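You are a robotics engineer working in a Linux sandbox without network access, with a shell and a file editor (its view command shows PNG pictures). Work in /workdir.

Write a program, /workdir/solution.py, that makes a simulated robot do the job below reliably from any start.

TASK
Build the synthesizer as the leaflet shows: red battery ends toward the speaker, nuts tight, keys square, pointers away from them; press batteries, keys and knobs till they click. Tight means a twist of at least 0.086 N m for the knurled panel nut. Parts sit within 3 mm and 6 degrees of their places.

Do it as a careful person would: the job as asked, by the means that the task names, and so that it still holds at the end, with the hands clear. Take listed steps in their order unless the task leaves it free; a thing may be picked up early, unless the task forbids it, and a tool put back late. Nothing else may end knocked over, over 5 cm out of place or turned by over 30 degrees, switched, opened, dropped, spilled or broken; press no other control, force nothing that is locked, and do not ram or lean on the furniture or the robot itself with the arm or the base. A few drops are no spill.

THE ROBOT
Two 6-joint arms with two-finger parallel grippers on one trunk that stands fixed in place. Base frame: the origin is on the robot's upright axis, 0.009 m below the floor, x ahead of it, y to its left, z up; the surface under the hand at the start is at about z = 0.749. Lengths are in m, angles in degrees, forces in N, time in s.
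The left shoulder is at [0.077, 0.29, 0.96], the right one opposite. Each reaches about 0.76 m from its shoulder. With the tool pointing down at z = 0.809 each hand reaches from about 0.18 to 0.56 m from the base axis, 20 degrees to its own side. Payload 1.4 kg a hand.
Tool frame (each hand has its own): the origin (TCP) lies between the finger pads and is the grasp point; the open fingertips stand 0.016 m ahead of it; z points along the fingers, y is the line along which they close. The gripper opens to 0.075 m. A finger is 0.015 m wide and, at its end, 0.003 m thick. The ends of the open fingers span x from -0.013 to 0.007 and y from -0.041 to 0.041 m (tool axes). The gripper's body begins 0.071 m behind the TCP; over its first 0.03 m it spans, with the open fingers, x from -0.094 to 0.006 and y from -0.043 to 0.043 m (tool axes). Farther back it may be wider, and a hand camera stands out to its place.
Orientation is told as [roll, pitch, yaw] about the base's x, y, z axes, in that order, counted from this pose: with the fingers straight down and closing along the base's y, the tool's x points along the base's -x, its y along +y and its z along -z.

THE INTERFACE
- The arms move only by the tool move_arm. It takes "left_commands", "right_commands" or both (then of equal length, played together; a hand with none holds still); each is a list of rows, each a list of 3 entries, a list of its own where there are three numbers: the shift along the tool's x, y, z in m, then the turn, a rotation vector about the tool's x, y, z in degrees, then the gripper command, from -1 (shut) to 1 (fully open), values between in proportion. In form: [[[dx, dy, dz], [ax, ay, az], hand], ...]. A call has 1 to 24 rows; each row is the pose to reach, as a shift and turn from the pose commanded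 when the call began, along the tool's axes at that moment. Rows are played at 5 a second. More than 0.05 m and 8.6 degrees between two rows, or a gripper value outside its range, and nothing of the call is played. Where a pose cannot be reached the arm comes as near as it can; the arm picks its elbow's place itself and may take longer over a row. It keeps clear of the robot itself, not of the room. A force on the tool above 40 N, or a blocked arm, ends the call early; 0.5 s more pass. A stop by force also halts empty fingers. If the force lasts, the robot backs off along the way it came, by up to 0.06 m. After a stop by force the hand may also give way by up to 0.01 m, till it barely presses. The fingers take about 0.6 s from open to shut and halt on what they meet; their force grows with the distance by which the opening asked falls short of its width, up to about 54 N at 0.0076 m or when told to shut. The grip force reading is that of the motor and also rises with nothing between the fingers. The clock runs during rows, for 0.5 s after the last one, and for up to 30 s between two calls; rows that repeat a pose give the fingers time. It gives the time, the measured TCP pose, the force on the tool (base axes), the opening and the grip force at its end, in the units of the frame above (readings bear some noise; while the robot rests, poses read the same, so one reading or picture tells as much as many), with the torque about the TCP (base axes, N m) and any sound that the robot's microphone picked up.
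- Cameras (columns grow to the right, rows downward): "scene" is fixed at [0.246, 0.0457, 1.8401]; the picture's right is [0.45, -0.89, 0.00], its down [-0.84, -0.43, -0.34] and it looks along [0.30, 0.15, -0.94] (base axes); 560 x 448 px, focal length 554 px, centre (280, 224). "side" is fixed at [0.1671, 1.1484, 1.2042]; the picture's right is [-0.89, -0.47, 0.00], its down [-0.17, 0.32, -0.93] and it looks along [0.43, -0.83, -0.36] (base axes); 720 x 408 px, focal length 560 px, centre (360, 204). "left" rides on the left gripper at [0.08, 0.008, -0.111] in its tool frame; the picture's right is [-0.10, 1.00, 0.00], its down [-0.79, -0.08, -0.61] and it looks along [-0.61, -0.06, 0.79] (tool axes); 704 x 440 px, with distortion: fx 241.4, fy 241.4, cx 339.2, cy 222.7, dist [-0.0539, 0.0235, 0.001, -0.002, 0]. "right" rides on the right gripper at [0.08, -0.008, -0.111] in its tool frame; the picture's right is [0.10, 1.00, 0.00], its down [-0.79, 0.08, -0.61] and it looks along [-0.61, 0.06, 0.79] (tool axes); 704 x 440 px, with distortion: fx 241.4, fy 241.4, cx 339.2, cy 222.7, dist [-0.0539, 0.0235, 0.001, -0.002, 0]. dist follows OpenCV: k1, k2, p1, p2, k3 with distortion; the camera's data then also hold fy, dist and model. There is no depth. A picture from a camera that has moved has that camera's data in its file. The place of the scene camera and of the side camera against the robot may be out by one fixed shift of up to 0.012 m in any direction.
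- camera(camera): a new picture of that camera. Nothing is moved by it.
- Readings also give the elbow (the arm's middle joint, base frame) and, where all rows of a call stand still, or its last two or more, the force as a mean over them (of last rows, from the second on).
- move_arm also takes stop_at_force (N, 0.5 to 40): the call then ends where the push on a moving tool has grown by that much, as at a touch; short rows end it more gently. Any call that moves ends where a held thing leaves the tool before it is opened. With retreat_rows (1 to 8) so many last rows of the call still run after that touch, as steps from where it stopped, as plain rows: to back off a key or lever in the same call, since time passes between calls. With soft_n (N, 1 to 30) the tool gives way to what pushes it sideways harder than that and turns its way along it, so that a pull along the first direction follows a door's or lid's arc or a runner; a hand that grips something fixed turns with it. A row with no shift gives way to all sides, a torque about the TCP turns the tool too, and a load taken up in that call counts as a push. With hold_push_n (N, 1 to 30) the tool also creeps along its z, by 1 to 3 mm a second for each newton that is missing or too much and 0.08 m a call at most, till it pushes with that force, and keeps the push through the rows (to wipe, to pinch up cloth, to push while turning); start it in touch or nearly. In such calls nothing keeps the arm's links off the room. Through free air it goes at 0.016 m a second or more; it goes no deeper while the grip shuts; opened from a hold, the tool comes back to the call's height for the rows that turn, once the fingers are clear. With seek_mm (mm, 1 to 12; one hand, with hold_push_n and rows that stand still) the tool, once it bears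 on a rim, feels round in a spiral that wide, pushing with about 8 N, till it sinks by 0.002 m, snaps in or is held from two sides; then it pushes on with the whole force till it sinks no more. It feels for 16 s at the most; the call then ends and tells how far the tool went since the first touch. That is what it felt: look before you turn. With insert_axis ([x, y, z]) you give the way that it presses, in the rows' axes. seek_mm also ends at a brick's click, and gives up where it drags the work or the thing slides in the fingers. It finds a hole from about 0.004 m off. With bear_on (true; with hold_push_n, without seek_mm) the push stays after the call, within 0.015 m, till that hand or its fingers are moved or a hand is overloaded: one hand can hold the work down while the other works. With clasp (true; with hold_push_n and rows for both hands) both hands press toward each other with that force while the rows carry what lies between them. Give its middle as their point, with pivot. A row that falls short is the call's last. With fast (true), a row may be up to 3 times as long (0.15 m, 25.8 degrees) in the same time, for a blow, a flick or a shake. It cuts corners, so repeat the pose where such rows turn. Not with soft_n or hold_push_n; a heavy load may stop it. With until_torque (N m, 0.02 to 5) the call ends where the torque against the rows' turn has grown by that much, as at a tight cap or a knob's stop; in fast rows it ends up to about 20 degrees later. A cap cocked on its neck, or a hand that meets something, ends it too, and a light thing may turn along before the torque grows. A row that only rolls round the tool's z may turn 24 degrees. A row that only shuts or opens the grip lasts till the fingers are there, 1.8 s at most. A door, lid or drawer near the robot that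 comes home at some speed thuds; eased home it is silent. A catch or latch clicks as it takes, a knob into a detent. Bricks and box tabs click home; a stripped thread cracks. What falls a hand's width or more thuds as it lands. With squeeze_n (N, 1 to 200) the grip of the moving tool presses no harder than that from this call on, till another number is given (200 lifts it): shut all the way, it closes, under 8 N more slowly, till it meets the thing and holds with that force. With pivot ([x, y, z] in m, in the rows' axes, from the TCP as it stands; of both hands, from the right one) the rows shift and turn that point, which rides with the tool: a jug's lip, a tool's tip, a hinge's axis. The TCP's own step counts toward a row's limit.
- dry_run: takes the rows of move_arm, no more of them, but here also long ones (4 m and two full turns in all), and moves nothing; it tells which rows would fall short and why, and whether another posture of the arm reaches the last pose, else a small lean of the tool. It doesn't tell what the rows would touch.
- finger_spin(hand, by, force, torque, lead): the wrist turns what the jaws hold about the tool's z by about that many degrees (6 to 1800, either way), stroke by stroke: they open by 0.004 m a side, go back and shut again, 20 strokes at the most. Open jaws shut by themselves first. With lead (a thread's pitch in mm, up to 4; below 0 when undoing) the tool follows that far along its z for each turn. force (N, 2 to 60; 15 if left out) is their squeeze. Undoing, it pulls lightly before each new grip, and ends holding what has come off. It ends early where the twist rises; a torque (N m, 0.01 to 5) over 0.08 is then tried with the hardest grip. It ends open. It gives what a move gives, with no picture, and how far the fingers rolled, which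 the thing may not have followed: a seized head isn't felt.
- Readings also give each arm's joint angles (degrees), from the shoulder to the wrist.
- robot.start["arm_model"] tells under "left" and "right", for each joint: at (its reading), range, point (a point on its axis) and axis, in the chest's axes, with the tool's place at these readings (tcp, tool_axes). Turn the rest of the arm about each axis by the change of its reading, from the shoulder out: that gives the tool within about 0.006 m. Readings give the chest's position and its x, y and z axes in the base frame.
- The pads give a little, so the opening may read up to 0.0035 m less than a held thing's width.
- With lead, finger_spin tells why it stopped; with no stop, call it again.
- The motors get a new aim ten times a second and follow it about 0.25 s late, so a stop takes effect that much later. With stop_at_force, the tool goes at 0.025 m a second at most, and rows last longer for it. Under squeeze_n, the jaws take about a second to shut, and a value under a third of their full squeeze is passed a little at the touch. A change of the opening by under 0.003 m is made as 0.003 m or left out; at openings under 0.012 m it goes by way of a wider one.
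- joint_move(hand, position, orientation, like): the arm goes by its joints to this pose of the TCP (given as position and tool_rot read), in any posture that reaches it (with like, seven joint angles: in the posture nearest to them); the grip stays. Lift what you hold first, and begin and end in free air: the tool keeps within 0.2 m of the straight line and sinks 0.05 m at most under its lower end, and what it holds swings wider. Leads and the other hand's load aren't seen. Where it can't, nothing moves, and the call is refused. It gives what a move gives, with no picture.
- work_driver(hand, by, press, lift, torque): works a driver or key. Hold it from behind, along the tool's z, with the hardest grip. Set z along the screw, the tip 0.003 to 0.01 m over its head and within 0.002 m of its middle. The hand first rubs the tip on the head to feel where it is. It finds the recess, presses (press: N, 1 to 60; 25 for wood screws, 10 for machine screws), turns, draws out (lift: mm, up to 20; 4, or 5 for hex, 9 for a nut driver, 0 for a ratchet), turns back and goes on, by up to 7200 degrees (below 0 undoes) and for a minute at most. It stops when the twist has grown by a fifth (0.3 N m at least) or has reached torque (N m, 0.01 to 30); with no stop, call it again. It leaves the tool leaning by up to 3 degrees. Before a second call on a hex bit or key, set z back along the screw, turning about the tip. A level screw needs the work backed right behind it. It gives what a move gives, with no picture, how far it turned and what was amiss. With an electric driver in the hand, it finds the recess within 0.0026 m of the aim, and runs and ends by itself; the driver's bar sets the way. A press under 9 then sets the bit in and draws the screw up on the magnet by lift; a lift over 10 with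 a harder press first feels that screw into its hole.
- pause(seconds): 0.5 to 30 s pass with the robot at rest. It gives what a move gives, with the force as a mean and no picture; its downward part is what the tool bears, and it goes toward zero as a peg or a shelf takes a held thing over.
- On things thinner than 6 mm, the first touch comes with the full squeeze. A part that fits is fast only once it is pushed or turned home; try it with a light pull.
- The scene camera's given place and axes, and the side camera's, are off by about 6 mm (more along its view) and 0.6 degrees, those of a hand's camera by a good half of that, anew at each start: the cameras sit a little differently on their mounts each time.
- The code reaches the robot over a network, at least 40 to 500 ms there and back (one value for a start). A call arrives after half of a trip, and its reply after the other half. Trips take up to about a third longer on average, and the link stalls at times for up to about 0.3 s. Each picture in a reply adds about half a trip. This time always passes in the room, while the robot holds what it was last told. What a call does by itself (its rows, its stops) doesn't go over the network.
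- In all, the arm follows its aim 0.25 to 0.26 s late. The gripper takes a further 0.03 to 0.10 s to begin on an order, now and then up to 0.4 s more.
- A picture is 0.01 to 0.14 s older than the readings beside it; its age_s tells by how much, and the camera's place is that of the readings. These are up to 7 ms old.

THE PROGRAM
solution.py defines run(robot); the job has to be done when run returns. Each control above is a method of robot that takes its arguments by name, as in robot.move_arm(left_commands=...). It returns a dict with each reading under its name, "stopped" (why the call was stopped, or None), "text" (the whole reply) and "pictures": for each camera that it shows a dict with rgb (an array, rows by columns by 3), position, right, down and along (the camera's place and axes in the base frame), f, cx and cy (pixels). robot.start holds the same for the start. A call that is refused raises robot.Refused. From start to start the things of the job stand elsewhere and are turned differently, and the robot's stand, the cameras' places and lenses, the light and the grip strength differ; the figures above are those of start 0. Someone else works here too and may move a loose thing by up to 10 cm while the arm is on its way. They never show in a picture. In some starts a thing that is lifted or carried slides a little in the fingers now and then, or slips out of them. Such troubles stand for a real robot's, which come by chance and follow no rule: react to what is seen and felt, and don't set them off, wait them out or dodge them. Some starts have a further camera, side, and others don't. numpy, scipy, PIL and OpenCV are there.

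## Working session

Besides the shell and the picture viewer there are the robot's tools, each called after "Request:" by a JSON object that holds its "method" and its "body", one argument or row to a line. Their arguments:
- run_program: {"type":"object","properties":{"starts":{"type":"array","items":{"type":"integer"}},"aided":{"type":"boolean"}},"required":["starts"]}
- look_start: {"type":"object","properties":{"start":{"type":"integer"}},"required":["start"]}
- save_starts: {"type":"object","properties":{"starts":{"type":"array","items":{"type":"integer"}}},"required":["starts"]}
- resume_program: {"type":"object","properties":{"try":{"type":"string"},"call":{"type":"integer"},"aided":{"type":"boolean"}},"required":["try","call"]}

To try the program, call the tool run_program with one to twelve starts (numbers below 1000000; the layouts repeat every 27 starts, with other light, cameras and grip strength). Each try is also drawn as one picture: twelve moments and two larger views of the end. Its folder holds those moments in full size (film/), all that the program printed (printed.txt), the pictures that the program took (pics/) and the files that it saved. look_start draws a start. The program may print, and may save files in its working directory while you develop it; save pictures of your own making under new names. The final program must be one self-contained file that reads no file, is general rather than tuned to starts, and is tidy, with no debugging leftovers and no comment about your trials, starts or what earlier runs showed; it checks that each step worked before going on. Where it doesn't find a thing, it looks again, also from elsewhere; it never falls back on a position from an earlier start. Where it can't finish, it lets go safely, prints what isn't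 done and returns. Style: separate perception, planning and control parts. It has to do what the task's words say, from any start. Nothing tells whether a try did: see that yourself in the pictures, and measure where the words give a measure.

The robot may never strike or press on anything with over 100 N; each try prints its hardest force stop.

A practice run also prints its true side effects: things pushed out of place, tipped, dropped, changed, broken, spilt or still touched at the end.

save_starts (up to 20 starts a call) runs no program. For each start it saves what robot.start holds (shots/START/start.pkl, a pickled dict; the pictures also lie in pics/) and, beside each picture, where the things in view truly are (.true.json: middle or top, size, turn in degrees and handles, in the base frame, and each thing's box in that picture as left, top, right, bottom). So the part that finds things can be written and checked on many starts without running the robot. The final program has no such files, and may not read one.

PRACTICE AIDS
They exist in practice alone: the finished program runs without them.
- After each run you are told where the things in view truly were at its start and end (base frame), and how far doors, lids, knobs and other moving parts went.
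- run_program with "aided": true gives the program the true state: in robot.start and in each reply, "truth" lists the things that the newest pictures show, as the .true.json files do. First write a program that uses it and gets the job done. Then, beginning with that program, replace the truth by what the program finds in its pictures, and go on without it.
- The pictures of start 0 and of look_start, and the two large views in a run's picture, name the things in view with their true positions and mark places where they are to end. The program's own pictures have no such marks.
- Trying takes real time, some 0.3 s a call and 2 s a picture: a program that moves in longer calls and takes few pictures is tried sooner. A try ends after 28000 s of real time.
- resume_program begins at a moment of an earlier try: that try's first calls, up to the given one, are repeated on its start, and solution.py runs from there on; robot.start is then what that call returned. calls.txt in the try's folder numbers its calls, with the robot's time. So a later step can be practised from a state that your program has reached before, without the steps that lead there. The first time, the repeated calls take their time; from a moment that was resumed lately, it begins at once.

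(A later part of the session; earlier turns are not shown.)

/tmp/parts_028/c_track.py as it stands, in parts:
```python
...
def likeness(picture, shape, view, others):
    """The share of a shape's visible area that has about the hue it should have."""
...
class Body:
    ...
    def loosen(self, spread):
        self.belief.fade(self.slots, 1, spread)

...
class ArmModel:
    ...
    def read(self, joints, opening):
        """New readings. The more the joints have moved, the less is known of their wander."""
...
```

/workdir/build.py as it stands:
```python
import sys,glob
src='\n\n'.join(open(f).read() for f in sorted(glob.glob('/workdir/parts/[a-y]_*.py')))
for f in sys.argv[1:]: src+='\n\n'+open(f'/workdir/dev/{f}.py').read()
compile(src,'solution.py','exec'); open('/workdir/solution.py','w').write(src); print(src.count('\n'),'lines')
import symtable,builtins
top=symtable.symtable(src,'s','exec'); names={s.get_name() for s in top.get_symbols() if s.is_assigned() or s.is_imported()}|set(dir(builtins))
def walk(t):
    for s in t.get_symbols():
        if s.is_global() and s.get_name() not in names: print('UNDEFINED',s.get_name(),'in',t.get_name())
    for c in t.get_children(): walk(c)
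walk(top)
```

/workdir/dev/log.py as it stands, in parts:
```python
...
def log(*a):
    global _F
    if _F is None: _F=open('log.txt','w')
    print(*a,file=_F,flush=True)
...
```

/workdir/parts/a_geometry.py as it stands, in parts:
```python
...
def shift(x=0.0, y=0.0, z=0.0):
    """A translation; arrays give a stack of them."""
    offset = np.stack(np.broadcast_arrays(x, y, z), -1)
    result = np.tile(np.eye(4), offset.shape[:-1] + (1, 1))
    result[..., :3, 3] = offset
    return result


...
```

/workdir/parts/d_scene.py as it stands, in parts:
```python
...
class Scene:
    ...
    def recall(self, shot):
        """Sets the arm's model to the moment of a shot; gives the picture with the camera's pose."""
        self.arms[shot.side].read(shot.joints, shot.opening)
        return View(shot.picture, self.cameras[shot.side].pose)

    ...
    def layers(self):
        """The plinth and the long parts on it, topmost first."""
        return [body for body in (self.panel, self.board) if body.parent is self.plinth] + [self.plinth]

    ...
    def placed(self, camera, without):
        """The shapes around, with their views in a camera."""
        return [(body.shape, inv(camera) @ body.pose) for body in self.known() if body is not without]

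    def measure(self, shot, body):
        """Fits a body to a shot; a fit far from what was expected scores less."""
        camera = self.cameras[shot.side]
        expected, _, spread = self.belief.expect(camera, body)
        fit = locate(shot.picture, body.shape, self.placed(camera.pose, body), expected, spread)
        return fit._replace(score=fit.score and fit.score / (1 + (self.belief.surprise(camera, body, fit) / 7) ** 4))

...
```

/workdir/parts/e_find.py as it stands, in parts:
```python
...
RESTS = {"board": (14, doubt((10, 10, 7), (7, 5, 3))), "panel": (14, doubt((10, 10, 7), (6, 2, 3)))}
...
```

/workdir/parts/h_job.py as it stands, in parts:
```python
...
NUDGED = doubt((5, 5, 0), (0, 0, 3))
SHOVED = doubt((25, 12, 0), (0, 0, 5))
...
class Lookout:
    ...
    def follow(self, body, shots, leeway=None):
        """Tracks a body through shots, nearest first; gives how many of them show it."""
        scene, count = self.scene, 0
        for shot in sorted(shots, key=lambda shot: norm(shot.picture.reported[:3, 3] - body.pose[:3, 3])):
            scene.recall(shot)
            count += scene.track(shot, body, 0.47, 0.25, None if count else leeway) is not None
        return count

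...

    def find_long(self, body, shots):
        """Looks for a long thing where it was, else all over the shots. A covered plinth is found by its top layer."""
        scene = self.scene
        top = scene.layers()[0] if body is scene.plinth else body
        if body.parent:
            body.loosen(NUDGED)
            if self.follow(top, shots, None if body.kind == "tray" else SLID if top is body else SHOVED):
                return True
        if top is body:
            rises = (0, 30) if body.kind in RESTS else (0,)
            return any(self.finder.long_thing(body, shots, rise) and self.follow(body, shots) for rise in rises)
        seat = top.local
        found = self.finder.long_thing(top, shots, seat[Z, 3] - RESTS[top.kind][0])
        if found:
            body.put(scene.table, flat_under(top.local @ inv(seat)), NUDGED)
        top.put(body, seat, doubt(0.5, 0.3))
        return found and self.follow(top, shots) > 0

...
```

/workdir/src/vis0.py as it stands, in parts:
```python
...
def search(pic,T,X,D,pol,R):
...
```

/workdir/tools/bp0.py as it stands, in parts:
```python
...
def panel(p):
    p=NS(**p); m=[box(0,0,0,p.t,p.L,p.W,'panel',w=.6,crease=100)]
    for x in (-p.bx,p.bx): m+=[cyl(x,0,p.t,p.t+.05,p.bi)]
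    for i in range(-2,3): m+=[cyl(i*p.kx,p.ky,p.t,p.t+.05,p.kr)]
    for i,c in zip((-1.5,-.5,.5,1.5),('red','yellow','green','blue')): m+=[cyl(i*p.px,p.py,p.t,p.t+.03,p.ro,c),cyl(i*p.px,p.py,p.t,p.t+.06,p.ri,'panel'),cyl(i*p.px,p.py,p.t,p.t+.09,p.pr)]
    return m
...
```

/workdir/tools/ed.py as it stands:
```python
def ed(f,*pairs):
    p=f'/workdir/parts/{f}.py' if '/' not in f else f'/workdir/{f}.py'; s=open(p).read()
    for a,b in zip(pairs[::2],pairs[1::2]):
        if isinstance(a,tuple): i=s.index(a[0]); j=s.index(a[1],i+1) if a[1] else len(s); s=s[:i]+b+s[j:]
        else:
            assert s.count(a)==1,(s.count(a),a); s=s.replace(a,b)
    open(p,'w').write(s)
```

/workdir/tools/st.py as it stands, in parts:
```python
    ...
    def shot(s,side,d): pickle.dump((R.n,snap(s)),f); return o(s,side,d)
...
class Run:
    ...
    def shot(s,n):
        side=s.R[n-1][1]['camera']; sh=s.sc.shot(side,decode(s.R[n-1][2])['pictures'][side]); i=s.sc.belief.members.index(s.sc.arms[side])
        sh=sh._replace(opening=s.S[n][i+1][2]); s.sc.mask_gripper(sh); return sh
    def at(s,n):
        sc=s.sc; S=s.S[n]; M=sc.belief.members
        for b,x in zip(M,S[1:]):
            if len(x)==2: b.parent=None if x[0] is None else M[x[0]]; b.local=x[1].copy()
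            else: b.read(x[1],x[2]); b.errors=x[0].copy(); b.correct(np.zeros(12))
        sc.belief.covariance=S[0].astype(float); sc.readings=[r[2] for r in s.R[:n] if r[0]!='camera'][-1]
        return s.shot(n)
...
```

```bash
cd /workdir && sed -n 30,60p tools/st.py; cat > /tmp/t.py <<'E'
import sys; sys.argv=['x']
src=open('/workdir/tools/st.py').read().split("if __name__")[0]; exec(src)
r=Run('032_start150')
for n in [n for n in r.S if 203<=n<=235 or 290<=n<=312 or 362<=n<=380 or 183<=n<=195]:
    nn=min(k for k in r.S if k>n); sh=r.shot(n); r.at(nn); sc=r.sc
    if sc.panel.parent is not sc.table: continue
    sc.recall(sh); was=sc.panel.local; out=[]
    for d in (0,-40,40,-80,80):
        sc.panel.local=was@shift(d); f=sc.measure(sh,sc.panel); cam=sc.cameras[sh.side].pose
        out.append(f'{f.score:.2f}/{f.share:.2f}/{likeness(sh.picture,sc.panel.shape,f.view,sc.placed(cam,sc.panel)):.2f}')
    print(n,*out)
E
python /tmp/t.py
```

```text
            else: b.read(x[1],x[2]); b.errors=x[0].copy(); b.correct(np.zeros(12))
        sc.belief.covariance=S[0].astype(float); sc.readings=[r[2] for r in s.R[:n] if r[0]!='camera'][-1]
        return s.shot(n)
    def truth(s,n): return s.R[n-1][2].get('truth')
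if __name__=='__main__':
    ims=[];L=[]
    for a in sys.argv[1:]:
        if 'start' in a: r=Run(a); continue
        a=str(min(r.S,key=lambda k:abs(k-int(a)))); sh=r.at(int(a)); ims.append(draw(r.sc,sh,1.3)[:400]); L.append(a)
    mont(ims,'/tmp/a.png',2,1,L)
183 0.00/0.00/0.00 0.00/0.00/0.00 0.00/0.00/0.00 0.00/0.00/0.00 0.00/0.00/0.00
186 0.75/0.90/1.00 0.48/0.81/0.94 0.35/0.96/0.87 0.24/0.67/0.92 0.21/0.96/0.88
188 0.81/0.59/0.92 0.55/0.78/0.97 0.58/0.34/0.94 0.27/0.86/1.00 0.50/0.20/1.00
190 0.82/0.54/1.00 0.53/0.77/0.83 0.55/0.30/0.85 0.31/0.76/0.97 0.46/0.19/1.00
192 0.71/0.83/1.00 0.38/1.00/1.00 0.39/0.53/0.89 0.24/1.00/0.94 0.35/0.30/0.93
207 0.02/0.83/0.95 0.04/0.93/0.93 0.07/0.93/0.88 0.04/0.84/0.94 0.07/0.87/0.87
209 0.12/0.41/0.94 0.05/0.76/0.87 0.29/0.30/1.00 0.05/0.84/0.94 0.33/0.16/1.00
211 0.59/0.51/0.91 0.22/0.80/0.84 0.82/0.30/1.00 0.18/0.91/0.81 0.78/0.18/0.67
216 0.34/0.88/1.00 0.21/0.67/0.87 0.65/1.00/1.00 0.18/0.39/0.89 0.39/0.96/0.96
220 0.56/0.82/0.90 0.40/0.53/0.79 0.81/0.93/1.00 0.45/0.32/0.64 0.43/0.93/0.82
222 0.56/0.82/0.90 0.41/0.50/0.79 0.81/0.92/1.00 0.46/0.32/0.64 0.44/0.93/0.82
224 0.43/1.00/0.94 0.21/1.00/0.91 0.80/1.00/0.91 0.16/1.00/0.89 0.44/0.96/0.88
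226 0.46/0.87/0.87 0.20/0.89/0.85 0.77/0.65/0.89 0.14/0.86/0.85 0.48/0.44/0.83
293 0.43/0.58/0.93 0.37/0.32/0.83 0.39/0.82/1.00 0.45/0.17/1.00 0.30/0.85/0.85
295 0.33/0.86/0.83 0.15/0.95/0.88 0.36/0.75/1.00 0.11/0.98/0.92 0.35/0.51/0.85
297 0.52/0.77/0.86 0.25/0.87/0.86 0.83/0.52/0.96 0.17/0.90/0.83 0.61/0.29/0.85
300 0.54/0.89/0.92 0.36/0.65/0.90 0.81/1.00/1.00 0.33/0.37/0.79 0.45/0.94/0.89
364 0.47/1.00/0.88 0.22/0.94/0.85 0.77/1.00/0.98 0.18/0.90/0.78 0.35/1.00/0.90
366 0.48/0.96/0.92 0.24/0.88/0.98 0.79/0.98/0.92 0.26/0.58/0.83 0.39/0.99/0.86
368 0.51/0.86/0.86 0.34/0.61/0.87 0.79/0.89/0.92 0.35/0.41/0.90 0.44/0.83/0.95
370 0.54/0.89/0.92 0.33/0.67/0.87 0.83/0.99/0.95 0.30/0.42/0.95 0.46/0.93/0.89
```

```bash
cd /workdir && sed -n 75,235p parts/c_track.py
```

```text
        ends = np.clip(picture.project(carry(view, edges)), -300, 1000)
        counts = norm(ends[:, 0] - ends[:, 1], axis=1) * shape.weights[shown] / spacing
        run = np.r_[0, np.cumsum(counts)]
        marks = np.arange(0.5, run[-1])
        index = np.searchsorted(run, marks) - 1
        along = edges[index, 1] - edges[index, 0]
        self.points = edges[index, 0] + along * ((marks - run[index]) / counts[index])[:, None]
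        self.along, self.contrast = unit(along), np.zeros_like(along)
        self.keep(picture.shows(carry(view, self.points)))
        if len(self.points):
            self.drop_hidden(view, [(shape, view)] + others)
        self.share = len(self.points) / max(len(marks), 1)
        self.usable = len(self.points) >= self.FEWEST

    def keep(self, which):
        self.points, self.along, self.contrast = self.points[which], self.along[which], self.contrast[which]

    def drop_hidden(self, view, placed):
        """Also notes which way the colour should change across each edge, where that is known."""
        pixels, normals = self.in_picture(view)
        beside = self.picture.rays([pixels - 0.8 * normals, pixels + 0.8 * normals])
        depth, colour = trace(placed, np.vstack([carry(view, self.points), beside]))
        _, before, after = np.split(colour, 3)
        dark_before, dark_after = (side[:, 0] == COLOURS["rubber"][0] for side in (before, after))
        change = np.nan_to_num(after - before)
        hue = change - 0.8 * change.mean(1, keepdims=True)
        on_felt = (before[:, :1] == COLOURS["felt"][0]) | (after[:, :1] == COLOURS["felt"][0])
        change = np.where((norm(hue, axis=1, keepdims=True) > 55) | on_felt, hue, change)
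        change += 200.0 * (dark_before * 1 - dark_after)[:, None]
        self.contrast = unit(change) * (norm(change, axis=1, keepdims=True) > 50)
        self.keep((depth[:len(pixels)] > 0.997) & ~(dark_before & dark_after))

    def in_picture(self, view):
        pixels, ahead = self.picture.project(carry(view, [self.points, self.points + 0.1 * self.along]))
        return pixels, unit(ahead - pixels)[:, ::-1] * [1, -1]

    def motion(self, view, directions):
        """How far each point moves along a direction in the picture, for each part of a twist."""
        points = carry(view, self.points)
        pull = np.c_[directions, -(directions * points[:, :2]).sum(1) / points[:, Z]]
        pull = pull * self.picture.focal / points[:, 2:] @ view[:3, :3]
        return np.c_[pull, np.cross(self.points, pull)]

    def match(self, view, span):
        """The likeliest edge within span pixels of each point: its place, normal, strength and darker side."""
        pixels, normals = self.in_picture(view)
        steps = np.arange(-span - 1.5, span + 1.6, 0.5)
        line = pixels[:, None] + normals[:, None] * steps[:, None]
        profile = sum(self.picture.sample(line + normals[:, None, ::-1] * [k, -k]) for k in (-1, 0, 1)) / 3
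        change = profile[:, 2:] - profile[:, :-2]
        slope = norm(change, axis=2)
        middle, steps = slope[:, 1:-1], steps[2:-2]
        peak = (middle >= slope[:, 2:]) & (middle > slope[:, :-2]) & (middle > 4)
        # In shadow the brightness may change the wrong way, but the hue still changes as it should.
        hue = (profile - profile.mean(2, keepdims=True)) / (profile.mean(2, keepdims=True) + 25)
        in_colour, in_hue = (np.einsum("ijk,ik->ij", a, self.contrast) for a in (change[:, 1:-1], hue[:, 3:-1] - hue[:, 1:-3]))
        peak &= (in_colour >= 0.3 * middle * self.contrast.any(1)[:, None]) | (in_hue > 0.03)
        relative = (middle / (profile[:, 2:-2].mean(2) + 25)) ** 2
        strength = peak * relative / (relative + 0.01)
        best = (strength * np.exp(-0.85 * (steps / span) ** 2)).argmax(1)
        rows = np.arange(len(best))
        low, top, high = (slope[rows, best + k] for k in range(3))
        offset = steps[best] + 0.25 * np.clip((low - high) / np.minimum(low - 2 * top + high, -1e-6), -1, 1)
        darker = np.tanh((profile[rows, best] - profile[rows, best + 4]).mean(1) / 40)
        return pixels + normals * offset[:, None], normals, strength[rows, best], darker


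def likeness(picture, shape, view, others):
    """The share of a shape's visible area that has about the hue it should have."""
    grid = np.mgrid[-1:1:13j, -1:1:13j, :1].reshape(3, -1).T
    rays = view[:3, 3] + 0.8 * shape.radius * grid
    depth, colour = trace([(shape, view)], rays)
    shown = (depth < trace(others, rays)[0]) & picture.shows(rays)
    if not shown.any():
        return 0
    seen, wanted = np.log([picture.sample(picture.project(rays[None, shown]))[0] + 25, np.nan_to_num(colour[shown]) + 25])
    seen, wanted = seen - seen.mean(1, keepdims=True), wanted - wanted.mean(1, keepdims=True)
    along = (seen * unit(wanted)).sum(1)
    return np.where(norm(wanted, axis=1) < 0.2, norm(seen, axis=1) < 0.3,
                    (along > 0.85 * norm(seen, axis=1)) & (along > 0.3 * norm(wanted, axis=1))).mean()


Fit = namedtuple("Fit", "score view share information pull")
USUAL_SPILL, SPILL_DOUBT = 0.2, 0.3


def refine(picture, shape, others, expected, spread, view):
    """Moves a view till the shape's edges lie on the picture's, held to the expected view by its spread.

    Light spills over edges toward their darker side; by how many pixels is fitted along with the view.
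    """
    spacing = np.clip(shape.radius * picture.focal / norm(view[:3, 3]) / 12, 1.2, 3)
    stiffness, spill = block_diag(inv(spread + doubt(0.3, 0.1)), SPILL_DOUBT ** -2), USUAL_SPILL
    for spans in ((3.5, 2.5), (2, 2)):
        outline = Outline(picture, shape, view, others, spacing)
        if not outline.usable:
            return Fit(0, view, 0, None, None)
        trust = 12 / (1 + len(outline.points) / 40)
        for span in spans:
            found, normals, strength, darker = outline.match(view, span)
            motion = np.c_[outline.motion(view, normals), darker]
            for _ in range(3):
                miss = ((found - picture.project(carry(view, outline.points))) * normals).sum(1) - spill * darker
                weighted = motion.T * trust * strength / (1 + (miss / (0.4 * span)) ** 2) ** 2
                information, pull = weighted @ motion, weighted @ miss
                strayed = np.r_[twist_between(expected, view), spill - USUAL_SPILL]
                step = np.linalg.solve(information + stiffness, pull - stiffness @ strayed)
                view, spill = moved(view, step[:6]), spill + step[6]
    pull -= information @ step
    information -= np.outer(information[6], information[6]) / (information + stiffness)[6, 6]
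    return Fit((strength * np.exp(-0.8 * miss ** 2)).mean(), view, outline.share, information[:6, :6], pull[:6])


def likely_views(picture, shape, others, expected, spread):
    """A coarse-to-fine random search for the few views, within the spread, that lie best on edges."""
    outline = Outline(picture, shape, expected, others, 2)
    if not outline.usable:
        return [expected]
    random = np.random.default_rng(len(outline.points))
    outline.keep(random.permutation(len(outline.points))[:160])
    pixels, normals = (a.astype(np.float32) for a in outline.in_picture(expected))
    root = np.linalg.cholesky(spread + doubt(0.1, 0.01))
    motion = np.stack([outline.motion(expected, normals * 0 + axis) for axis in np.eye(2)], 1).reshape(-1, 6) @ root
    metric = motion.T @ motion / len(pixels)
    reach = np.sqrt(np.trace(metric))
    if reach < 1.5:
        return [expected]
    guesses = np.vstack([np.zeros(6), 1.3 * random.normal(size=(int(min(100 * reach, 1500)), 6))])
    known, contrast = outline.contrast.any(1), outline.contrast.astype(np.float32)
    for blur in np.repeat([b for b in (3.5, 2.4, 1.6) if b < reach / 4] + [1.0], 2):
        image = picture.log_blur(blur)
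        places = pixels + (guesses @ motion.T).astype(np.float32).reshape(len(guesses), -1, 2)
        across = normals * np.float32(blur)
        change = picture.sample(places + across, image) - picture.sample(places - across, image)
        slope = np.where(known, np.einsum("ijk,jk->ij", change, contrast).clip(0),
                         np.sqrt(np.einsum("ijk,ijk->ij", change, change)))
        merit = (slope / (slope + 0.25)).mean(1) - 0.001 * (guesses ** 2).sum(1)
        best = guesses[np.argsort(-merit)[:int(np.clip(2 * reach, 8, 30))]]
        jitter = np.linalg.cholesky(inv(2 * np.eye(6) + 0.75 * metric / blur ** 2))
        guesses = np.vstack([best, np.repeat(best, 20, 0) + random.normal(size=(20 * len(best), 6)) @ jitter.T])
    distinct = []
    for guess in best:
        if all((guess - other) @ metric @ (guess - other) > 6 for other in distinct):
            distinct.append(guess)
    return [moved(expected, root @ guess) for guess in distinct[:3]]


def locate(picture, shape, others, expected, spread):
    fits = [refine(picture, shape, others, expected, spread, view)
            for view in likely_views(picture, shape, others, expected, spread)]
    return max(fits, key=lambda fit: fit.score)


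# =============================================================================
# Perception 2: one Kalman filter over the arms' errors and all poses
# =============================================================================

class Belief:
    """The joint covariance of members that each own some slots and can be corrected."""

    def __init__(self):
```

```bash
cd /workdir && grep -n 'KEY_PLACES =\|KNOB_PLACES =' parts/*.py; python - <<'E'
exec(open('tools/ed.py').read())
ed('h_job','''    def find_long(self, body, shots):''','''    def in_step(self, body, top, shots):
        """The board and the panel also fit fairly well a hole or two along; shifts a body to where its top fits best."""
        was = body.local

        def merit(holes):
            body.local = was @ shift(holes * HOLE_PITCH)
            return sum(self.scene.measure(shot, top).score for shot in shots if self.scene.recall(shot)) - 0.15 * abs(holes)

        holes = max(range(-2, 3), key=merit)
        body.local = was @ shift(holes * HOLE_PITCH)
        if holes:
            body.loosen(NUDGED)
        return not holes or self.follow(top, shots) > 0

    def find_long(self, body, shots):''',
'''SLID if top is body else SHOVED):
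                return True''','''SLID if top is body else SHOVED):
                return top.kind not in RESTS or self.in_step(body, top, shots)''')
E
sed -n 78,100p parts/b_shapes.py
```

```text
parts/b_shapes.py:97:KEY_PLACES = [(x, -14) for x in (-80, -40, 0, 40, 80)]
parts/b_shapes.py:98:KNOB_PLACES = {"red": (-60, 13), "yellow": (-20, 13), "green": (20, 13), "blue": (60, 13)}
    half = np.array([length, width, top - bottom]) / 2
    corners = np.array(list(itertools.product((-1, 1), repeat=3)))
    points = np.vstack([corners * (half - bevel * (1 - axis)) for axis in np.eye(3)])
    return Solid(points + [x, y, (top + bottom) / 2], colour, **style)


def lathe(x, y, profile, colour=None, facets=20, **style):
    """An upright round solid from (radius, height) pairs."""
    circle = turn(Z, np.arange(facets) * 360 / facets)[:, :3, X] * 1.008
    return Solid(np.vstack([circle * radius + [x, y, z] for radius, z in profile]), colour, **style)


def drum(x, y, radius, bottom, top, colour=None, **style):
    return lathe(x, y, [(radius, bottom), (radius, top)], colour, **style)


STUDS = (-118, 118)
HOLDERS = (-70, -8)
SPEAKER_RING = 68
KEY_PLACES = [(x, -14) for x in (-80, -40, 0, 40, 80)]
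KNOB_PLACES = {"red": (-60, 13), "yellow": (-20, 13), "green": (20, 13), "blue": (60, 13)}
TRAY_HEIGHT = 8
```

```bash
cd /workdir && python - <<'E'
exec(open('tools/ed.py').read())
ed('b_shapes','KEY_PLACES = [','HOLE_PITCH = 40\nKEY_PLACES = [')
ed('h_job','''            body.local = was @ shift(holes * HOLE_PITCH)
            return sum(self.scene.measure(shot, top).score for shot in shots if self.scene.recall(shot)) - 0.15 * abs(holes)
''','''            body.local, total = was @ shift(holes * HOLE_PITCH), -0.15 * abs(holes)
            for shot in shots:
                self.scene.recall(shot)
                total += self.scene.measure(shot, top).score
            return total
''')
E
python build.py log job verdict
cat > /tmp/t.py <<'E'
import sys,glob,re
src=open('/workdir/tools/st.py').read().split("if __name__")[0]; exec(src)
for d in sorted(glob.glob('/workdir/runs/0[23][128]_*'))[int(sys.argv[1])::2]:
    r=Run(d.split('/')[-1]); L=open(d+'/log.txt',errors='ignore').read().split('\n'); res=[]
    ev=[(l,int(re.findall(r'#(\d+)',l)[0])) for l in L if l.startswith('> ')]
    for (l,a),(l2,b) in zip(ev,ev[1:]):
        if l.startswith('> inspect') and re.search('board|panel|plinth',l):
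            ns=[n for n in r.S if a<n<=b][-3:]; nx=[k for k in r.S if k>b]
            if not nx or not ns or 'survey' in l2: continue
            shots=[r.shot(n) for n in ns]; r.at(min(nx)); sc=r.sc
            body=sc.plinth if 'plinth' in l else sc.board if 'board' in l else sc.panel; top=sc.layers()[0] if body is sc.plinth else body
            if top.kind not in RESTS or not body.parent: continue
            was=body.local; tot=[]
            for h in range(-2,3):
                body.local=was@shift(40*h); tot.append(sum(sc.measure(s,top).score for s in shots if sc.recall(s))-.15*abs(h))
            res.append(f'{body.kind[:2]}{tot[2]-max(tot[:2]+tot[3:]):.1f}')
    print(d[-12:],*res,flush=True)
E
python /tmp/t.py 0 > /tmp/o0 & python /tmp/t.py 1 > /tmp/o1; wait; cat /tmp/o0 /tmp/o1
```

```text
2434 lines
028_start118 bo0.4 bo0.5 pa1.3 pa1.2
028_start120 bo0.6 bo0.4 pa0.7
028_start122
028_start124 bo0.5 pa0.8 pa0.8 pa0.7
028_start126 bo0.4 bo0.5 pa1.2 pa1.2
031_start138 bo0.7 pa0.9
031_start140 bo0.5 pa1.0
031_start142 bo0.5 pa1.0 pa1.0
031_start144 bo0.7 bo0.5 pa1.0 pa1.1 pa1.0 pa0.8
031_start147 bo0.5 bo0.6 pa0.9
032_start150 bo0.5 pa1.0 pa-0.6 pa-0.7 pa-0.6 pa-0.7
032_start152 bo0.8 bo0.4 pa1.2 pa1.2 pa1.0
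032_start154 bo0.7 bo0.5 pa1.1
032_start156 bo0.6 bo0.7 bo0.7 bo0.7 bo0.7 bo0.7 bo0.7
032_start168 bo0.7 bo0.7 bo0.6 pa1.1 pa1.1 pa1.1 pa1.1 pa1.0 pa1.0
028_start119 bo0.5 bo0.5 pa1.3 pa1.1 pa1.3 pa1.3 pa1.1
028_start121 bo0.4 bo0.5 pa1.1 pa0.9
028_start123 bo0.6 pa0.5 pa1.0
028_start125 bo0.7 bo0.5 pa1.2 pa0.9 pa1.0
028_start127 bo0.7 bo0.5 pa1.2
031_start139 bo0.5 pa1.3 pa1.1
031_start141 bo0.6 bo0.5 pa1.2 pa1.2
031_start143 bo0.5 bo0.5 pa1.0
031_start145 bo0.5 bo0.5 pa0.9 pa1.3
031_start148 bo0.5 bo0.5 pa1.2 pa1.2 pa0.9
032_start151 bo0.5 pa0.9 pa0.9 pa0.9
032_start153 bo0.4 bo0.5 pa0.9 pa0.9
032_start155 bo0.4 bo0.5 pa1.1 pa1.1 pa1.3 pa1.0
032_start157 bo0.8 bo0.5 pa0.8 pa0.8 pa1.0
032_start169 bo0.5 pa0.9 pa1.1
```

```bash
cd /workdir && rm -rf runs/029* runs/02[67]*/replies.pkl runs/02[67]*/states.pkl runs/02[67]*/film; du -sh runs; cp -r parts /tmp/parts_032
```

```text
5.0G	runs
```

Request:
{"method": "run_program", "body": {
  "starts": [150,151,152,153,154,155,156,157,168,169],
  "aided": true
}}

```text
start 150: the program ran to its end; ended at 2050 s after 882 calls; force stops 0; side effects: none; picture: runs/033_start150/film.png
truly, at the start (base frame, m): synthesizer plinth middle [0.336, 0.211, 0.768], turned 156.0 degrees; speaker middle [0.403, 0.404, 0.753], turned -21.0 degrees; circuit board middle [0.566, 0.529, 0.765], turned 88.0 degrees; front panel middle [0.569, -0.122, 0.755], turned -92.0 degrees; battery middle [0.336, 0.378, 0.742], turned 68.0 degrees; battery middle [0.491, 0.537, 0.75], turned -63.0 degrees; knurled panel nut middle [0.416, -0.099, 0.75], turned -119.0 degrees; knurled panel nut middle [0.4, -0.046, 0.75], turned -171.0 degrees; key cap middle [0.492, -0.019, 0.75], turned -92.0 degrees; key cap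 middle [0.49, -0.069, 0.75], turned -92.0 degrees; key cap middle [0.489, -0.119, 0.75], turned -92.0 degrees; key cap middle [0.506, -0.169, 0.75], turned -107.0 degrees; key cap middle [0.485, -0.219, 0.75], turned -92.0 degrees; red knob middle [0.403, -0.001, 0.751], turned -172.0 degrees; yellow knob middle [0.267, -0.152, 0.743], turned 148.0 degrees; green knob middle [0.321, 0.011, 0.744], turned 93.0 degrees
truly, at the end (base frame, m): synthesizer plinth middle [0.287, 0.189, 0.768], turned -91.0 degrees; speaker middle [0.286, 0.12, 0.763], turned -98.0 degrees; circuit board middle [0.287, 0.188, 0.789], turned -90.0 degrees; front panel middle [0.286, 0.189, 0.788], turned -91.0 degrees; battery middle [0.287, 0.197, 0.765], turned -90.0 degrees; battery middle [0.287, 0.259, 0.764], turned -90.0 degrees; knurled panel nut middle [0.286, 0.071, 0.796], turned -67.0 degrees; knurled panel nut middle [0.288, 0.307, 0.796], turned 27.0 degrees; key cap middle [0.273, 0.268, 0.798], turned -1.0 degrees; key cap middle [0.273, 0.228, 0.798], turned 0.0 degrees; key cap middle [0.273, 0.188, 0.798], turned 0.0 degrees; key cap middle [0.272, 0.148, 0.798], turned -1.0 degrees; key cap middle [0.272, 0.108, 0.798], turned -1.0 degrees; red knob middle [0.3, 0.248, 0.799], turned -91.0 degrees; yellow knob middle [0.3, 0.208, 0.799], turned -91.0 degrees; green knob middle [0.299, 0.168, 0.799], turned -90.0 degrees

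start 151: the program ran to its end; ended at 2030 s after 883 calls; force stops 0; side effects: none; picture: runs/033_start151/film.png
truly, at the start (base frame, m): synthesizer plinth middle [0.379, 0.202, 0.775], turned -14.0 degrees; speaker middle [0.358, 0.422, 0.76], turned -128.0 degrees; circuit board middle [0.513, 0.56, 0.771], turned -84.0 degrees; front panel middle [0.619, -0.133, 0.761], turned -87.0 degrees; battery middle [0.357, 0.552, 0.757], turned 106.0 degrees; battery middle [0.318, 0.351, 0.749], turned 124.0 degrees; knurled panel nut middle [0.385, -0.271, 0.748], turned 158.0 degrees; knurled panel nut middle [0.375, -0.146, 0.748], turned -129.0 degrees; key cap middle [0.462, 0.003, 0.748], turned -130.0 degrees; key cap middle [0.553, -0.082, 0.756], turned 111.0 degrees; key cap middle [0.539, -0.138, 0.756], turned -87.0 degrees; key cap middle [0.542, -0.188, 0.756], turned -87.0 degrees; key cap middle [0.561, -0.264, 0.756], turned 114.0 degrees; red knob middle [0.42, -0.128, 0.758], turned -139.0 degrees; yellow knob middle [0.486, -0.284, 0.75], turned 48.0 degrees; green knob middle [0.51, -0.092, 0.758], turned 83.0 degrees
truly, at the end (base frame, m): synthesizer plinth middle [0.302, 0.006, 0.775], turned -90.0 degrees; speaker middle [0.302, -0.062, 0.77], turned 80.0 degrees; circuit board middle [0.302, 0.007, 0.796], turned -90.0 degrees; front panel middle [0.303, 0.007, 0.795], turned -90.0 degrees; battery middle [0.303, 0.076, 0.771], turned -90.0 degrees; battery middle [0.302, 0.014, 0.771], turned -90.0 degrees; knurled panel nut middle [0.302, -0.112, 0.803], turned -166.0 degrees; knurled panel nut middle [0.303, 0.124, 0.803], turned 163.0 degrees; key cap middle [0.289, 0.087, 0.805], turned -90.0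 degrees; key cap middle [0.289, 0.047, 0.805], turned 0.0 degrees; key cap middle [0.288, 0.007, 0.805], turned 90.0 degrees; key cap middle [0.288, -0.033, 0.805], turned 90.0 degrees; key cap middle [0.288, -0.073, 0.805], turned 90.0 degrees; red knob middle [0.316, 0.067, 0.805], turned -90.0 degrees; yellow knob middle [0.315, 0.027, 0.805], turned -91.0 degrees; green knob middle [0.315, -0.013, 0.805], turned -89.0 degrees

start 152: the program ran to its end; ended at 2466 s after 1023 calls; force stops 0; side effects: none; picture: runs/033_start152/film.png
truly, at the start (base frame, m): synthesizer plinth middle [0.517, 0.168, 0.778], turned -3.0 degrees; speaker middle [0.497, 0.412, 0.76], turned 127.0 degrees; circuit board middle [0.664, 0.512, 0.776], turned -90.0 degrees; front panel middle [0.64, -0.06, 0.765], turned -97.0 degrees; battery middle [0.467, 0.568, 0.756], turned -28.0 degrees; battery middle [0.439, 0.546, 0.752], turned -106.0 degrees; knurled panel nut middle [0.393, -0.035, 0.752], turned -143.0 degrees; knurled panel nut middle [0.453, -0.113, 0.76], turned 177.0 degrees; key cap middle [0.595, 0.058, 0.76], turned -140.0 degrees; key cap middle [0.571, 0.01, 0.76], turned -165.0 degrees; key cap middle [0.56, -0.05, 0.76], turned -97.0 degrees; key cap middle [0.554, -0.1, 0.76], turned -97.0 degrees; key cap middle [0.548, -0.15, 0.76], turned -97.0 degrees; red knob middle [0.483, -0.183, 0.754], turned 13.0 degrees; yellow knob middle [0.516, 0.017, 0.761], turned 28.0 degrees; green knob middle [0.349, 0.03, 0.753], turned 33.0 degrees
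truly, at the end (base frame, m): synthesizer plinth middle [0.413, 0.277, 0.778], turned -77.0 degrees; speaker middle [0.428, 0.211, 0.773], turned -148.0 degrees; circuit board middle [0.413, 0.277, 0.8], turned -77.0 degrees; front panel middle [0.412, 0.277, 0.799], turned -77.0 degrees; battery middle [0.397, 0.345, 0.774], turned -77.0 degrees; battery middle [0.411, 0.285, 0.775], turned -77.0 degrees; knurled panel nut middle [0.386, 0.392, 0.807], turned -157.0 degrees; knurled panel nut middle [0.439, 0.162, 0.807], turned -88.0 degrees; key cap middle [0.381, 0.352, 0.809], turned -77.0 degrees; key cap middle [0.39, 0.313, 0.809], turned 13.0 degrees; key cap middle [0.399, 0.274, 0.809], turned 13.0 degrees; key cap middle [0.408, 0.235, 0.809], turned 13.0 degrees; key cap middle [0.417, 0.196, 0.809], turned 13.0 degrees; red knob middle [0.412, 0.338, 0.809], turned -76.0 degrees; yellow knob middle [0.421, 0.299, 0.809], turned -75.0 degrees; green knob middle [0.43, 0.26, 0.809], turned -78.0 degrees

start 153: the program ran to its end; ended at 2026 s after 896 calls; force stops 0; side effects: none; picture: runs/033_start153/film.png
truly, at the start (base frame, m): synthesizer plinth middle [0.373, 0.179, 0.765], turned 158.0 degrees; speaker middle [0.375, 0.576, 0.75], turned -20.0 degrees; circuit board middle [0.589, 0.493, 0.757], turned 95.0 degrees; front panel middle [0.559, -0.079, 0.751], turned -92.0 degrees; battery middle [0.486, 0.534, 0.747], turned -166.0 degrees; battery middle [0.304, 0.496, 0.739], turned 151.0 degrees; knurled panel nut middle [0.344, -0.061, 0.746], turned 9.0 degrees; knurled panel nut middle [0.208, -0.02, 0.738], turned 149.0 degrees; key cap middle [0.495, 0.034, 0.746], turned -172.0 degrees; key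 cap middle [0.481, -0.026, 0.746], turned -92.0 degrees; key cap middle [0.479, -0.076, 0.746], turned -92.0 degrees; key cap middle [0.477, -0.126, 0.746], turned -92.0 degrees; key cap middle [0.481, -0.158, 0.746], turned -170.0 degrees; red knob middle [0.427, 0.034, 0.748], turned -128.0 degrees; yellow knob middle [0.33, -0.113, 0.748], turned 68.0 degrees; green knob middle [0.392, -0.19, 0.748], turned -77.0 degrees
truly, at the end (base frame, m): synthesizer plinth middle [0.283, 0.233, 0.765], turned -91.0 degrees; speaker middle [0.282, 0.165, 0.76], turned 156.0 degrees; circuit board middle [0.283, 0.233, 0.786], turned -91.0 degrees; front panel middle [0.282, 0.233, 0.785], turned -91.0 degrees; battery middle [0.283, 0.303, 0.761], turned -91.0 degrees; battery middle [0.283, 0.241, 0.762], turned -90.0 degrees; knurled panel nut middle [0.281, 0.115, 0.793], turned -112.0 degrees; knurled panel nut middle [0.284, 0.351, 0.793], turned -59.0 degrees; key cap middle [0.27, 0.313, 0.795], turned -90.0 degrees; key cap middle [0.269, 0.273, 0.795], turned 0.0 degrees; key cap middle [0.269, 0.233, 0.795], turned 0.0 degrees; key cap middle [0.268, 0.193, 0.795], turned -90.0 degrees; key cap middle [0.268, 0.153, 0.795], turned -92.0 degrees; red knob middle [0.297, 0.293, 0.795], turned -90.0 degrees; yellow knob middle [0.296, 0.253, 0.795], turned -91.0 degrees; green knob middle [0.295, 0.213, 0.795], turned -91.0 degrees

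start 154: the program ran to its end; ended at 1920 s after 814 calls; force stops 0; side effects: none; picture: runs/033_start154/film.png
truly, at the start (base frame, m): synthesizer plinth middle [0.405, 0.155, 0.765], turned -5.0 degrees; speaker middle [0.476, 0.36, 0.75], turned 164.0 degrees; circuit board middle [0.656, 0.427, 0.762], turned -98.0 degrees; front panel middle [0.573, -0.121, 0.751], turned -102.0 degrees; battery middle [0.511, 0.551, 0.747], turned 8.0 degrees; battery middle [0.392, 0.394, 0.739], turned -41.0 degrees; knurled panel nut middle [0.341, -0.13, 0.746], turned -92.0 degrees; knurled panel nut middle [0.451, -0.019, 0.746], turned 68.0 degrees; key cap middle [0.516, -0.007, 0.746], turned -102.0 degrees; key cap middle [0.505, -0.055, 0.746], turned -102.0 degrees; key cap middle [0.495, -0.104, 0.746], turned -102.0 degrees; key cap middle [0.484, -0.153, 0.746], turned -102.0 degrees; key cap middle [0.55, 0.029, 0.742], turned 142.0 degrees; red knob middle [0.477, 0.013, 0.748], turned -124.0 degrees; yellow knob middle [0.465, -0.209, 0.748], turned -101.0 degrees; green knob middle [0.382, -0.108, 0.748], turned 49.0 degrees
truly, at the end (base frame, m): synthesizer plinth middle [0.31, 0.132, 0.765], turned -104.0 degrees; speaker middle [0.293, 0.066, 0.76], turned -3.0 degrees; circuit board middle [0.31, 0.132, 0.786], turned -104.0 degrees; front panel middle [0.31, 0.133, 0.785], turned -104.0 degrees; battery middle [0.327, 0.2, 0.761], turned -104.0 degrees; battery middle [0.312, 0.14, 0.761], turned -104.0 degrees; knurled panel nut middle [0.281, 0.017, 0.793], turned -92.0 degrees; knurled panel nut middle [0.339, 0.246, 0.793], turned -72.0 degrees; key cap middle [0.306, 0.175, 0.795], turned 77.0 degrees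; key cap middle [0.296, 0.136, 0.795], turned -14.0 degrees; key cap middle [0.286, 0.097, 0.795], turned -104.0 degrees; key cap middle [0.277, 0.058, 0.795], turned -104.0 degrees; key cap middle [0.316, 0.213, 0.795], turned 166.0 degrees; red knob middle [0.337, 0.187, 0.795], turned -105.0 degrees; yellow knob middle [0.327, 0.149, 0.795], turned -103.0 degrees; green knob middle [0.318, 0.11, 0.795], turned -105.0 degrees

start 155: the program ran to its end; ended at 2169 s after 952 calls; force stops 0; side effects: none; picture: runs/033_start155/film.png
truly, at the start (base frame, m): synthesizer plinth middle [0.384, 0.247, 0.768], turned -157.0 degrees; speaker middle [0.507, 0.469, 0.753], turned -111.0 degrees; circuit board middle [0.608, 0.439, 0.755], turned -87.0 degrees; front panel middle [0.649, 0.006, 0.754], turned -87.0 degrees; battery middle [0.373, 0.689, 0.742], turned -174.0 degrees; battery middle [0.335, 0.459, 0.742], turned -81.0 degrees; knurled panel nut middle [0.485, -0.072, 0.749], turned 55.0 degrees; knurled panel nut middle [0.418, -0.008, 0.749], turned -103.0 degrees; key cap middle [0.565, 0.102, 0.749], turned -87.0 degrees; key cap middle [0.581, 0.063, 0.749], turned -131.0 degrees; key cap middle [0.57, 0.002, 0.749], turned -87.0 degrees; key cap middle [0.572, -0.048, 0.749], turned -87.0 degrees; key cap middle [0.588, -0.084, 0.749], turned 40.0 degrees; red knob middle [0.347, 0.01, 0.743], turned 30.0 degrees; yellow knob middle [0.502, 0.017, 0.751], turned -121.0 degrees; green knob middle [0.33, 0.109, 0.743], turned -113.0 degrees
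truly, at the end (base frame, m): synthesizer plinth middle [0.306, 0.282, 0.768], turned -90.0 degrees; speaker middle [0.306, 0.214, 0.763], turned -101.0 degrees; circuit board middle [0.306, 0.282, 0.789], turned -91.0 degrees; front panel middle [0.305, 0.282, 0.788], turned -90.0 degrees; battery middle [0.306, 0.352, 0.764], turned -90.0 degrees; battery middle [0.306, 0.29, 0.765], turned -91.0 degrees; knurled panel nut middle [0.305, 0.164, 0.796], turned -121.0 degrees; knurled panel nut middle [0.307, 0.4, 0.796], turned -98.0 degrees; key cap middle [0.292, 0.362, 0.798], turned -90.0 degrees; key cap middle [0.292, 0.322, 0.798], turned -90.0 degrees; key cap middle [0.292, 0.282, 0.798], turned 0.0 degrees; key cap middle [0.291, 0.242, 0.798], turned 0.0 degrees; key cap middle [0.291, 0.202, 0.798], turned 90.0 degrees; red knob middle [0.319, 0.342, 0.798], turned -90.0 degrees; yellow knob middle [0.319, 0.302, 0.798], turned -89.0 degrees; green knob middle [0.318, 0.262, 0.798], turned -90.0 degrees

start 156: the program ran to its end; ended at 2152 s after 902 calls; force stops 0; side effects: none; picture: runs/033_start156/film.png
truly, at the start (base frame, m): synthesizer plinth middle [0.464, 0.23, 0.763], turned -166.0 degrees; speaker middle [0.495, 0.557, 0.748], turned -50.0 degrees; circuit board middle [0.662, 0.589, 0.758], turned -79.0 degrees; front panel middle [0.588, -0.142, 0.75], turned -103.0 degrees; battery middle [0.475, 0.433, 0.745], turned 151.0 degrees; battery middle [0.488, 0.476, 0.745], turned 156.0 degrees; knurled panel nut middle [0.456, 0.011, 0.745], turned 121.0 degrees; knurled panel nut middle [0.443, -0.178, 0.745], turned -99.0 degrees; key cap middle [0.546, -0.004, 0.745], turned -42.0 degrees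; key cap middle [0.521, -0.076, 0.745], turned -103.0 degrees; key cap middle [0.509, -0.136, 0.745], turned -3.0 degrees; key cap middle [0.523, -0.174, 0.745], turned -10.0 degrees; key cap middle [0.493, -0.232, 0.745], turned -64.0 degrees; red knob middle [0.338, -0.095, 0.739], turned -117.0 degrees; yellow knob middle [0.35, -0.172, 0.746], turned -48.0 degrees; green knob middle [0.381, -0.136, 0.746], turned 78.0 degrees
truly, at the end (base frame, m): synthesizer plinth middle [0.323, 0.104, 0.763], turned -105.0 degrees; speaker middle [0.306, 0.038, 0.758], turned 66.0 degrees; circuit board middle [0.323, 0.103, 0.785], turned -105.0 degrees; front panel middle [0.323, 0.105, 0.784], turned -105.0 degrees; battery middle [0.325, 0.112, 0.76], turned -104.0 degrees; battery middle [0.341, 0.172, 0.76], turned -105.0 degrees; knurled panel nut middle [0.353, 0.218, 0.792], turned -141.0 degrees; knurled panel nut middle [0.294, -0.01, 0.792], turned -109.0 degrees; key cap middle [0.33, 0.184, 0.794], turned -104.0 degrees; key cap middle [0.32, 0.146, 0.794], turned -14.0 degrees; key cap middle [0.31, 0.107, 0.794], turned 76.0 degrees; key cap middle [0.299, 0.068, 0.794], turned 76.0 degrees; key cap middle [0.29, 0.03, 0.795], turned 69.0 degrees; red knob middle [0.351, 0.158, 0.794], turned -107.0 degrees; yellow knob middle [0.341, 0.12, 0.794], turned -104.0 degrees; green knob middle [0.331, 0.081, 0.794], turned -104.0 degrees
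The key has clicked home, but doesn't show square on its seat.

start 157: the program ran to its end; ended at 2486 s after 976 calls; force stops 0; side effects: none; picture: runs/033_start157/film.png
truly, at the start (base frame, m): synthesizer plinth middle [0.495, 0.123, 0.764], turned -4.0 degrees; speaker middle [0.621, 0.51, 0.745], turned 134.0 degrees; circuit board middle [0.74, 0.313, 0.761], turned -117.0 degrees; front panel middle [0.65, -0.243, 0.751], turned -105.0 degrees; battery middle [0.535, 0.284, 0.746], turned -53.0 degrees; battery middle [0.694, 0.388, 0.746], turned -151.0 degrees; knurled panel nut middle [0.442, -0.315, 0.746], turned -78.0 degrees; knurled panel nut middle [0.356, -0.111, 0.738], turned 34.0 degrees; key cap middle [0.602, -0.08, 0.738], turned 157.0 degrees; key cap middle [0.619, -0.15, 0.746], turned 113.0 degrees; key cap middle [0.572, -0.222, 0.746], turned -105.0 degrees; key cap middle [0.56, -0.27, 0.746], turned -105.0 degrees; key cap middle [0.547, -0.319, 0.746], turned -105.0 degrees; red knob middle [0.418, -0.236, 0.747], turned 13.0 degrees; yellow knob middle [0.455, -0.255, 0.747], turned -67.0 degrees; green knob middle [0.438, -0.185, 0.747], turned 71.0 degrees
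truly, at the end (base frame, m): synthesizer plinth middle [0.399, 0.097, 0.764], turned -106.0 degrees; speaker middle [0.379, 0.032, 0.759], turned -59.0 degrees; circuit board middle [0.398, 0.097, 0.785], turned -106.0 degrees; front panel middle [0.398, 0.098, 0.784], turned -106.0 degrees; battery middle [0.401, 0.105, 0.761], turned -106.0 degrees; battery middle [0.418, 0.165, 0.76], turned -106.0 degrees; knurled panel nut middle [0.366, -0.016, 0.792], turned 46.0 degrees; knurled panel nut middle [0.431, 0.211, 0.792], turned -85.0 degrees; key cap middle [0.407, 0.178, 0.794], turned 164.0 degrees; key cap middle [0.396, 0.14, 0.794], turned 164.0 degrees; key cap middle [0.385, 0.101, 0.794], turned 164.0 degrees; key cap middle [0.374, 0.063, 0.794], turned 164.0 degrees; key cap middle [0.362, 0.024, 0.794], turned -16.0 degrees; red knob middle [0.427, 0.151, 0.795], turned -104.0 degrees; yellow knob middle [0.416, 0.113, 0.795], turned -107.0 degrees; green knob middle [0.405, 0.074, 0.795], turned -106.0 degrees

start 168: the program ran to its end; ended at 2377 s after 936 calls; force stops 0; side effects: none; picture: runs/033_start168/film.png
truly, at the start (base frame, m): synthesizer plinth middle [0.48, 0.292, 0.768], turned 66.0 degrees; speaker middle [0.261, 0.473, 0.745], turned -27.0 degrees; circuit board middle [0.543, 0.682, 0.763], turned -84.0 degrees; front panel middle [0.659, 0.027, 0.755], turned -83.0 degrees; battery middle [0.301, 0.526, 0.742], turned -37.0 degrees; battery middle [0.463, 0.485, 0.75], turned 132.0 degrees; knurled panel nut middle [0.407, 0.059, 0.743], turned 96.0 degrees; knurled panel nut middle [0.498, -0.043, 0.75], turned -179.0 degrees; key cap middle [0.567, 0.116, 0.75], turned -83.0 degrees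; key cap middle [0.573, 0.067, 0.75], turned -83.0 degrees; key cap middle [0.579, 0.017, 0.75], turned -83.0 degrees; key cap middle [0.586, -0.033, 0.75], turned -83.0 degrees; key cap middle [0.592, -0.082, 0.75], turned -83.0 degrees; red knob middle [0.366, -0.073, 0.743], turned -134.0 degrees; yellow knob middle [0.534, -0.108, 0.751], turned 41.0 degrees; green knob middle [0.506, 0.044, 0.751], turned 147.0 degrees
truly, at the end (base frame, m): synthesizer plinth middle [0.324, 0.271, 0.768], turned -91.0 degrees; speaker middle [0.323, 0.203, 0.763], turned 179.0 degrees; circuit board middle [0.324, 0.271, 0.789], turned -91.0 degrees; front panel middle [0.324, 0.271, 0.788], turned -91.0 degrees; battery middle [0.326, 0.341, 0.765], turned -91.0 degrees; battery middle [0.324, 0.279, 0.765], turned -92.0 degrees; knurled panel nut middle [0.327, 0.389, 0.796], turned -108.0 degrees; knurled panel nut middle [0.322, 0.153, 0.796], turned -112.0 degrees; key cap middle [0.312, 0.351, 0.798], turned -92.0 degrees; key cap middle [0.311, 0.311, 0.798], turned -91.0 degrees; key cap middle [0.31, 0.271, 0.798], turned 178.0 degrees; key cap middle [0.31, 0.231, 0.798], turned -91.0 degrees; key cap middle [0.309, 0.191, 0.798], turned -1.0 degrees; red knob middle [0.339, 0.331, 0.799], turned -88.0 degrees; yellow knob middle [0.338, 0.291, 0.799], turned -91.0 degrees; green knob middle [0.337, 0.251, 0.799], turned -92.0 degrees

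start 169: the program ran to its end; ended at 1949 s after 812 calls; force stops 0; side effects: none; picture: runs/033_start169/film.png
truly, at the start (base frame, m): synthesizer plinth middle [0.468, 0.124, 0.765], turned -20.0 degrees; speaker middle [0.313, 0.461, 0.742], turned 55.0 degrees; circuit board middle [0.587, 0.407, 0.762], turned -97.0 degrees; front panel middle [0.604, -0.147, 0.751], turned -92.0 degrees; battery middle [0.441, 0.36, 0.747], turned 55.0 degrees; battery middle [0.397, 0.315, 0.747], turned 1.0 degrees; knurled panel nut middle [0.256, -0.163, 0.738], turned -21.0 degrees; knurled panel nut middle [0.466, -0.021, 0.746], turned -123.0 degrees; key cap middle [0.552, -0.028, 0.746], turned 77.0 degrees; key cap middle [0.526, -0.094, 0.746], turned -92.0 degrees; key cap middle [0.53, -0.136, 0.746], turned -175.0 degrees; key cap middle [0.522, -0.194, 0.746], turned -92.0 degrees; key cap middle [0.518, -0.289, 0.738], turned -127.0 degrees; red knob middle [0.434, -0.196, 0.748], turned 101.0 degrees; yellow knob middle [0.264, -0.075, 0.74], turned -34.0 degrees; green knob middle [0.385, -0.283, 0.74], turned 72.0 degrees
truly, at the end (base frame, m): synthesizer plinth middle [0.296, 0.09, 0.765], turned -89.0 degrees; speaker middle [0.297, 0.021, 0.76], turned -95.0 degrees; circuit board middle [0.296, 0.09, 0.786], turned -89.0 degrees; front panel middle [0.296, 0.091, 0.785], turned -90.0 degrees; battery middle [0.296, 0.16, 0.762], turned -90.0 degrees; battery middle [0.296, 0.098, 0.761], turned -90.0 degrees; knurled panel nut middle [0.297, -0.028, 0.793], turned -51.0 degrees; knurled panel nut middle [0.295, 0.208, 0.793], turned 69.0 degrees; key cap middle [0.282, 0.17, 0.795], turned -180.0 degrees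; key cap middle [0.282, 0.13, 0.795], turned 0.0 degrees; key cap middle [0.282, 0.09, 0.795], turned 0.0 degrees; key cap middle [0.283, 0.05, 0.795], turned -89.0 degrees; key cap middle [0.283, 0.01, 0.795], turned -90.0 degrees; red knob middle [0.309, 0.15, 0.795], turned -90.0 degrees; yellow knob middle [0.309, 0.11, 0.795], turned -90.0 degrees; green knob middle [0.31, 0.07, 0.795], turned -89.0 degrees
```

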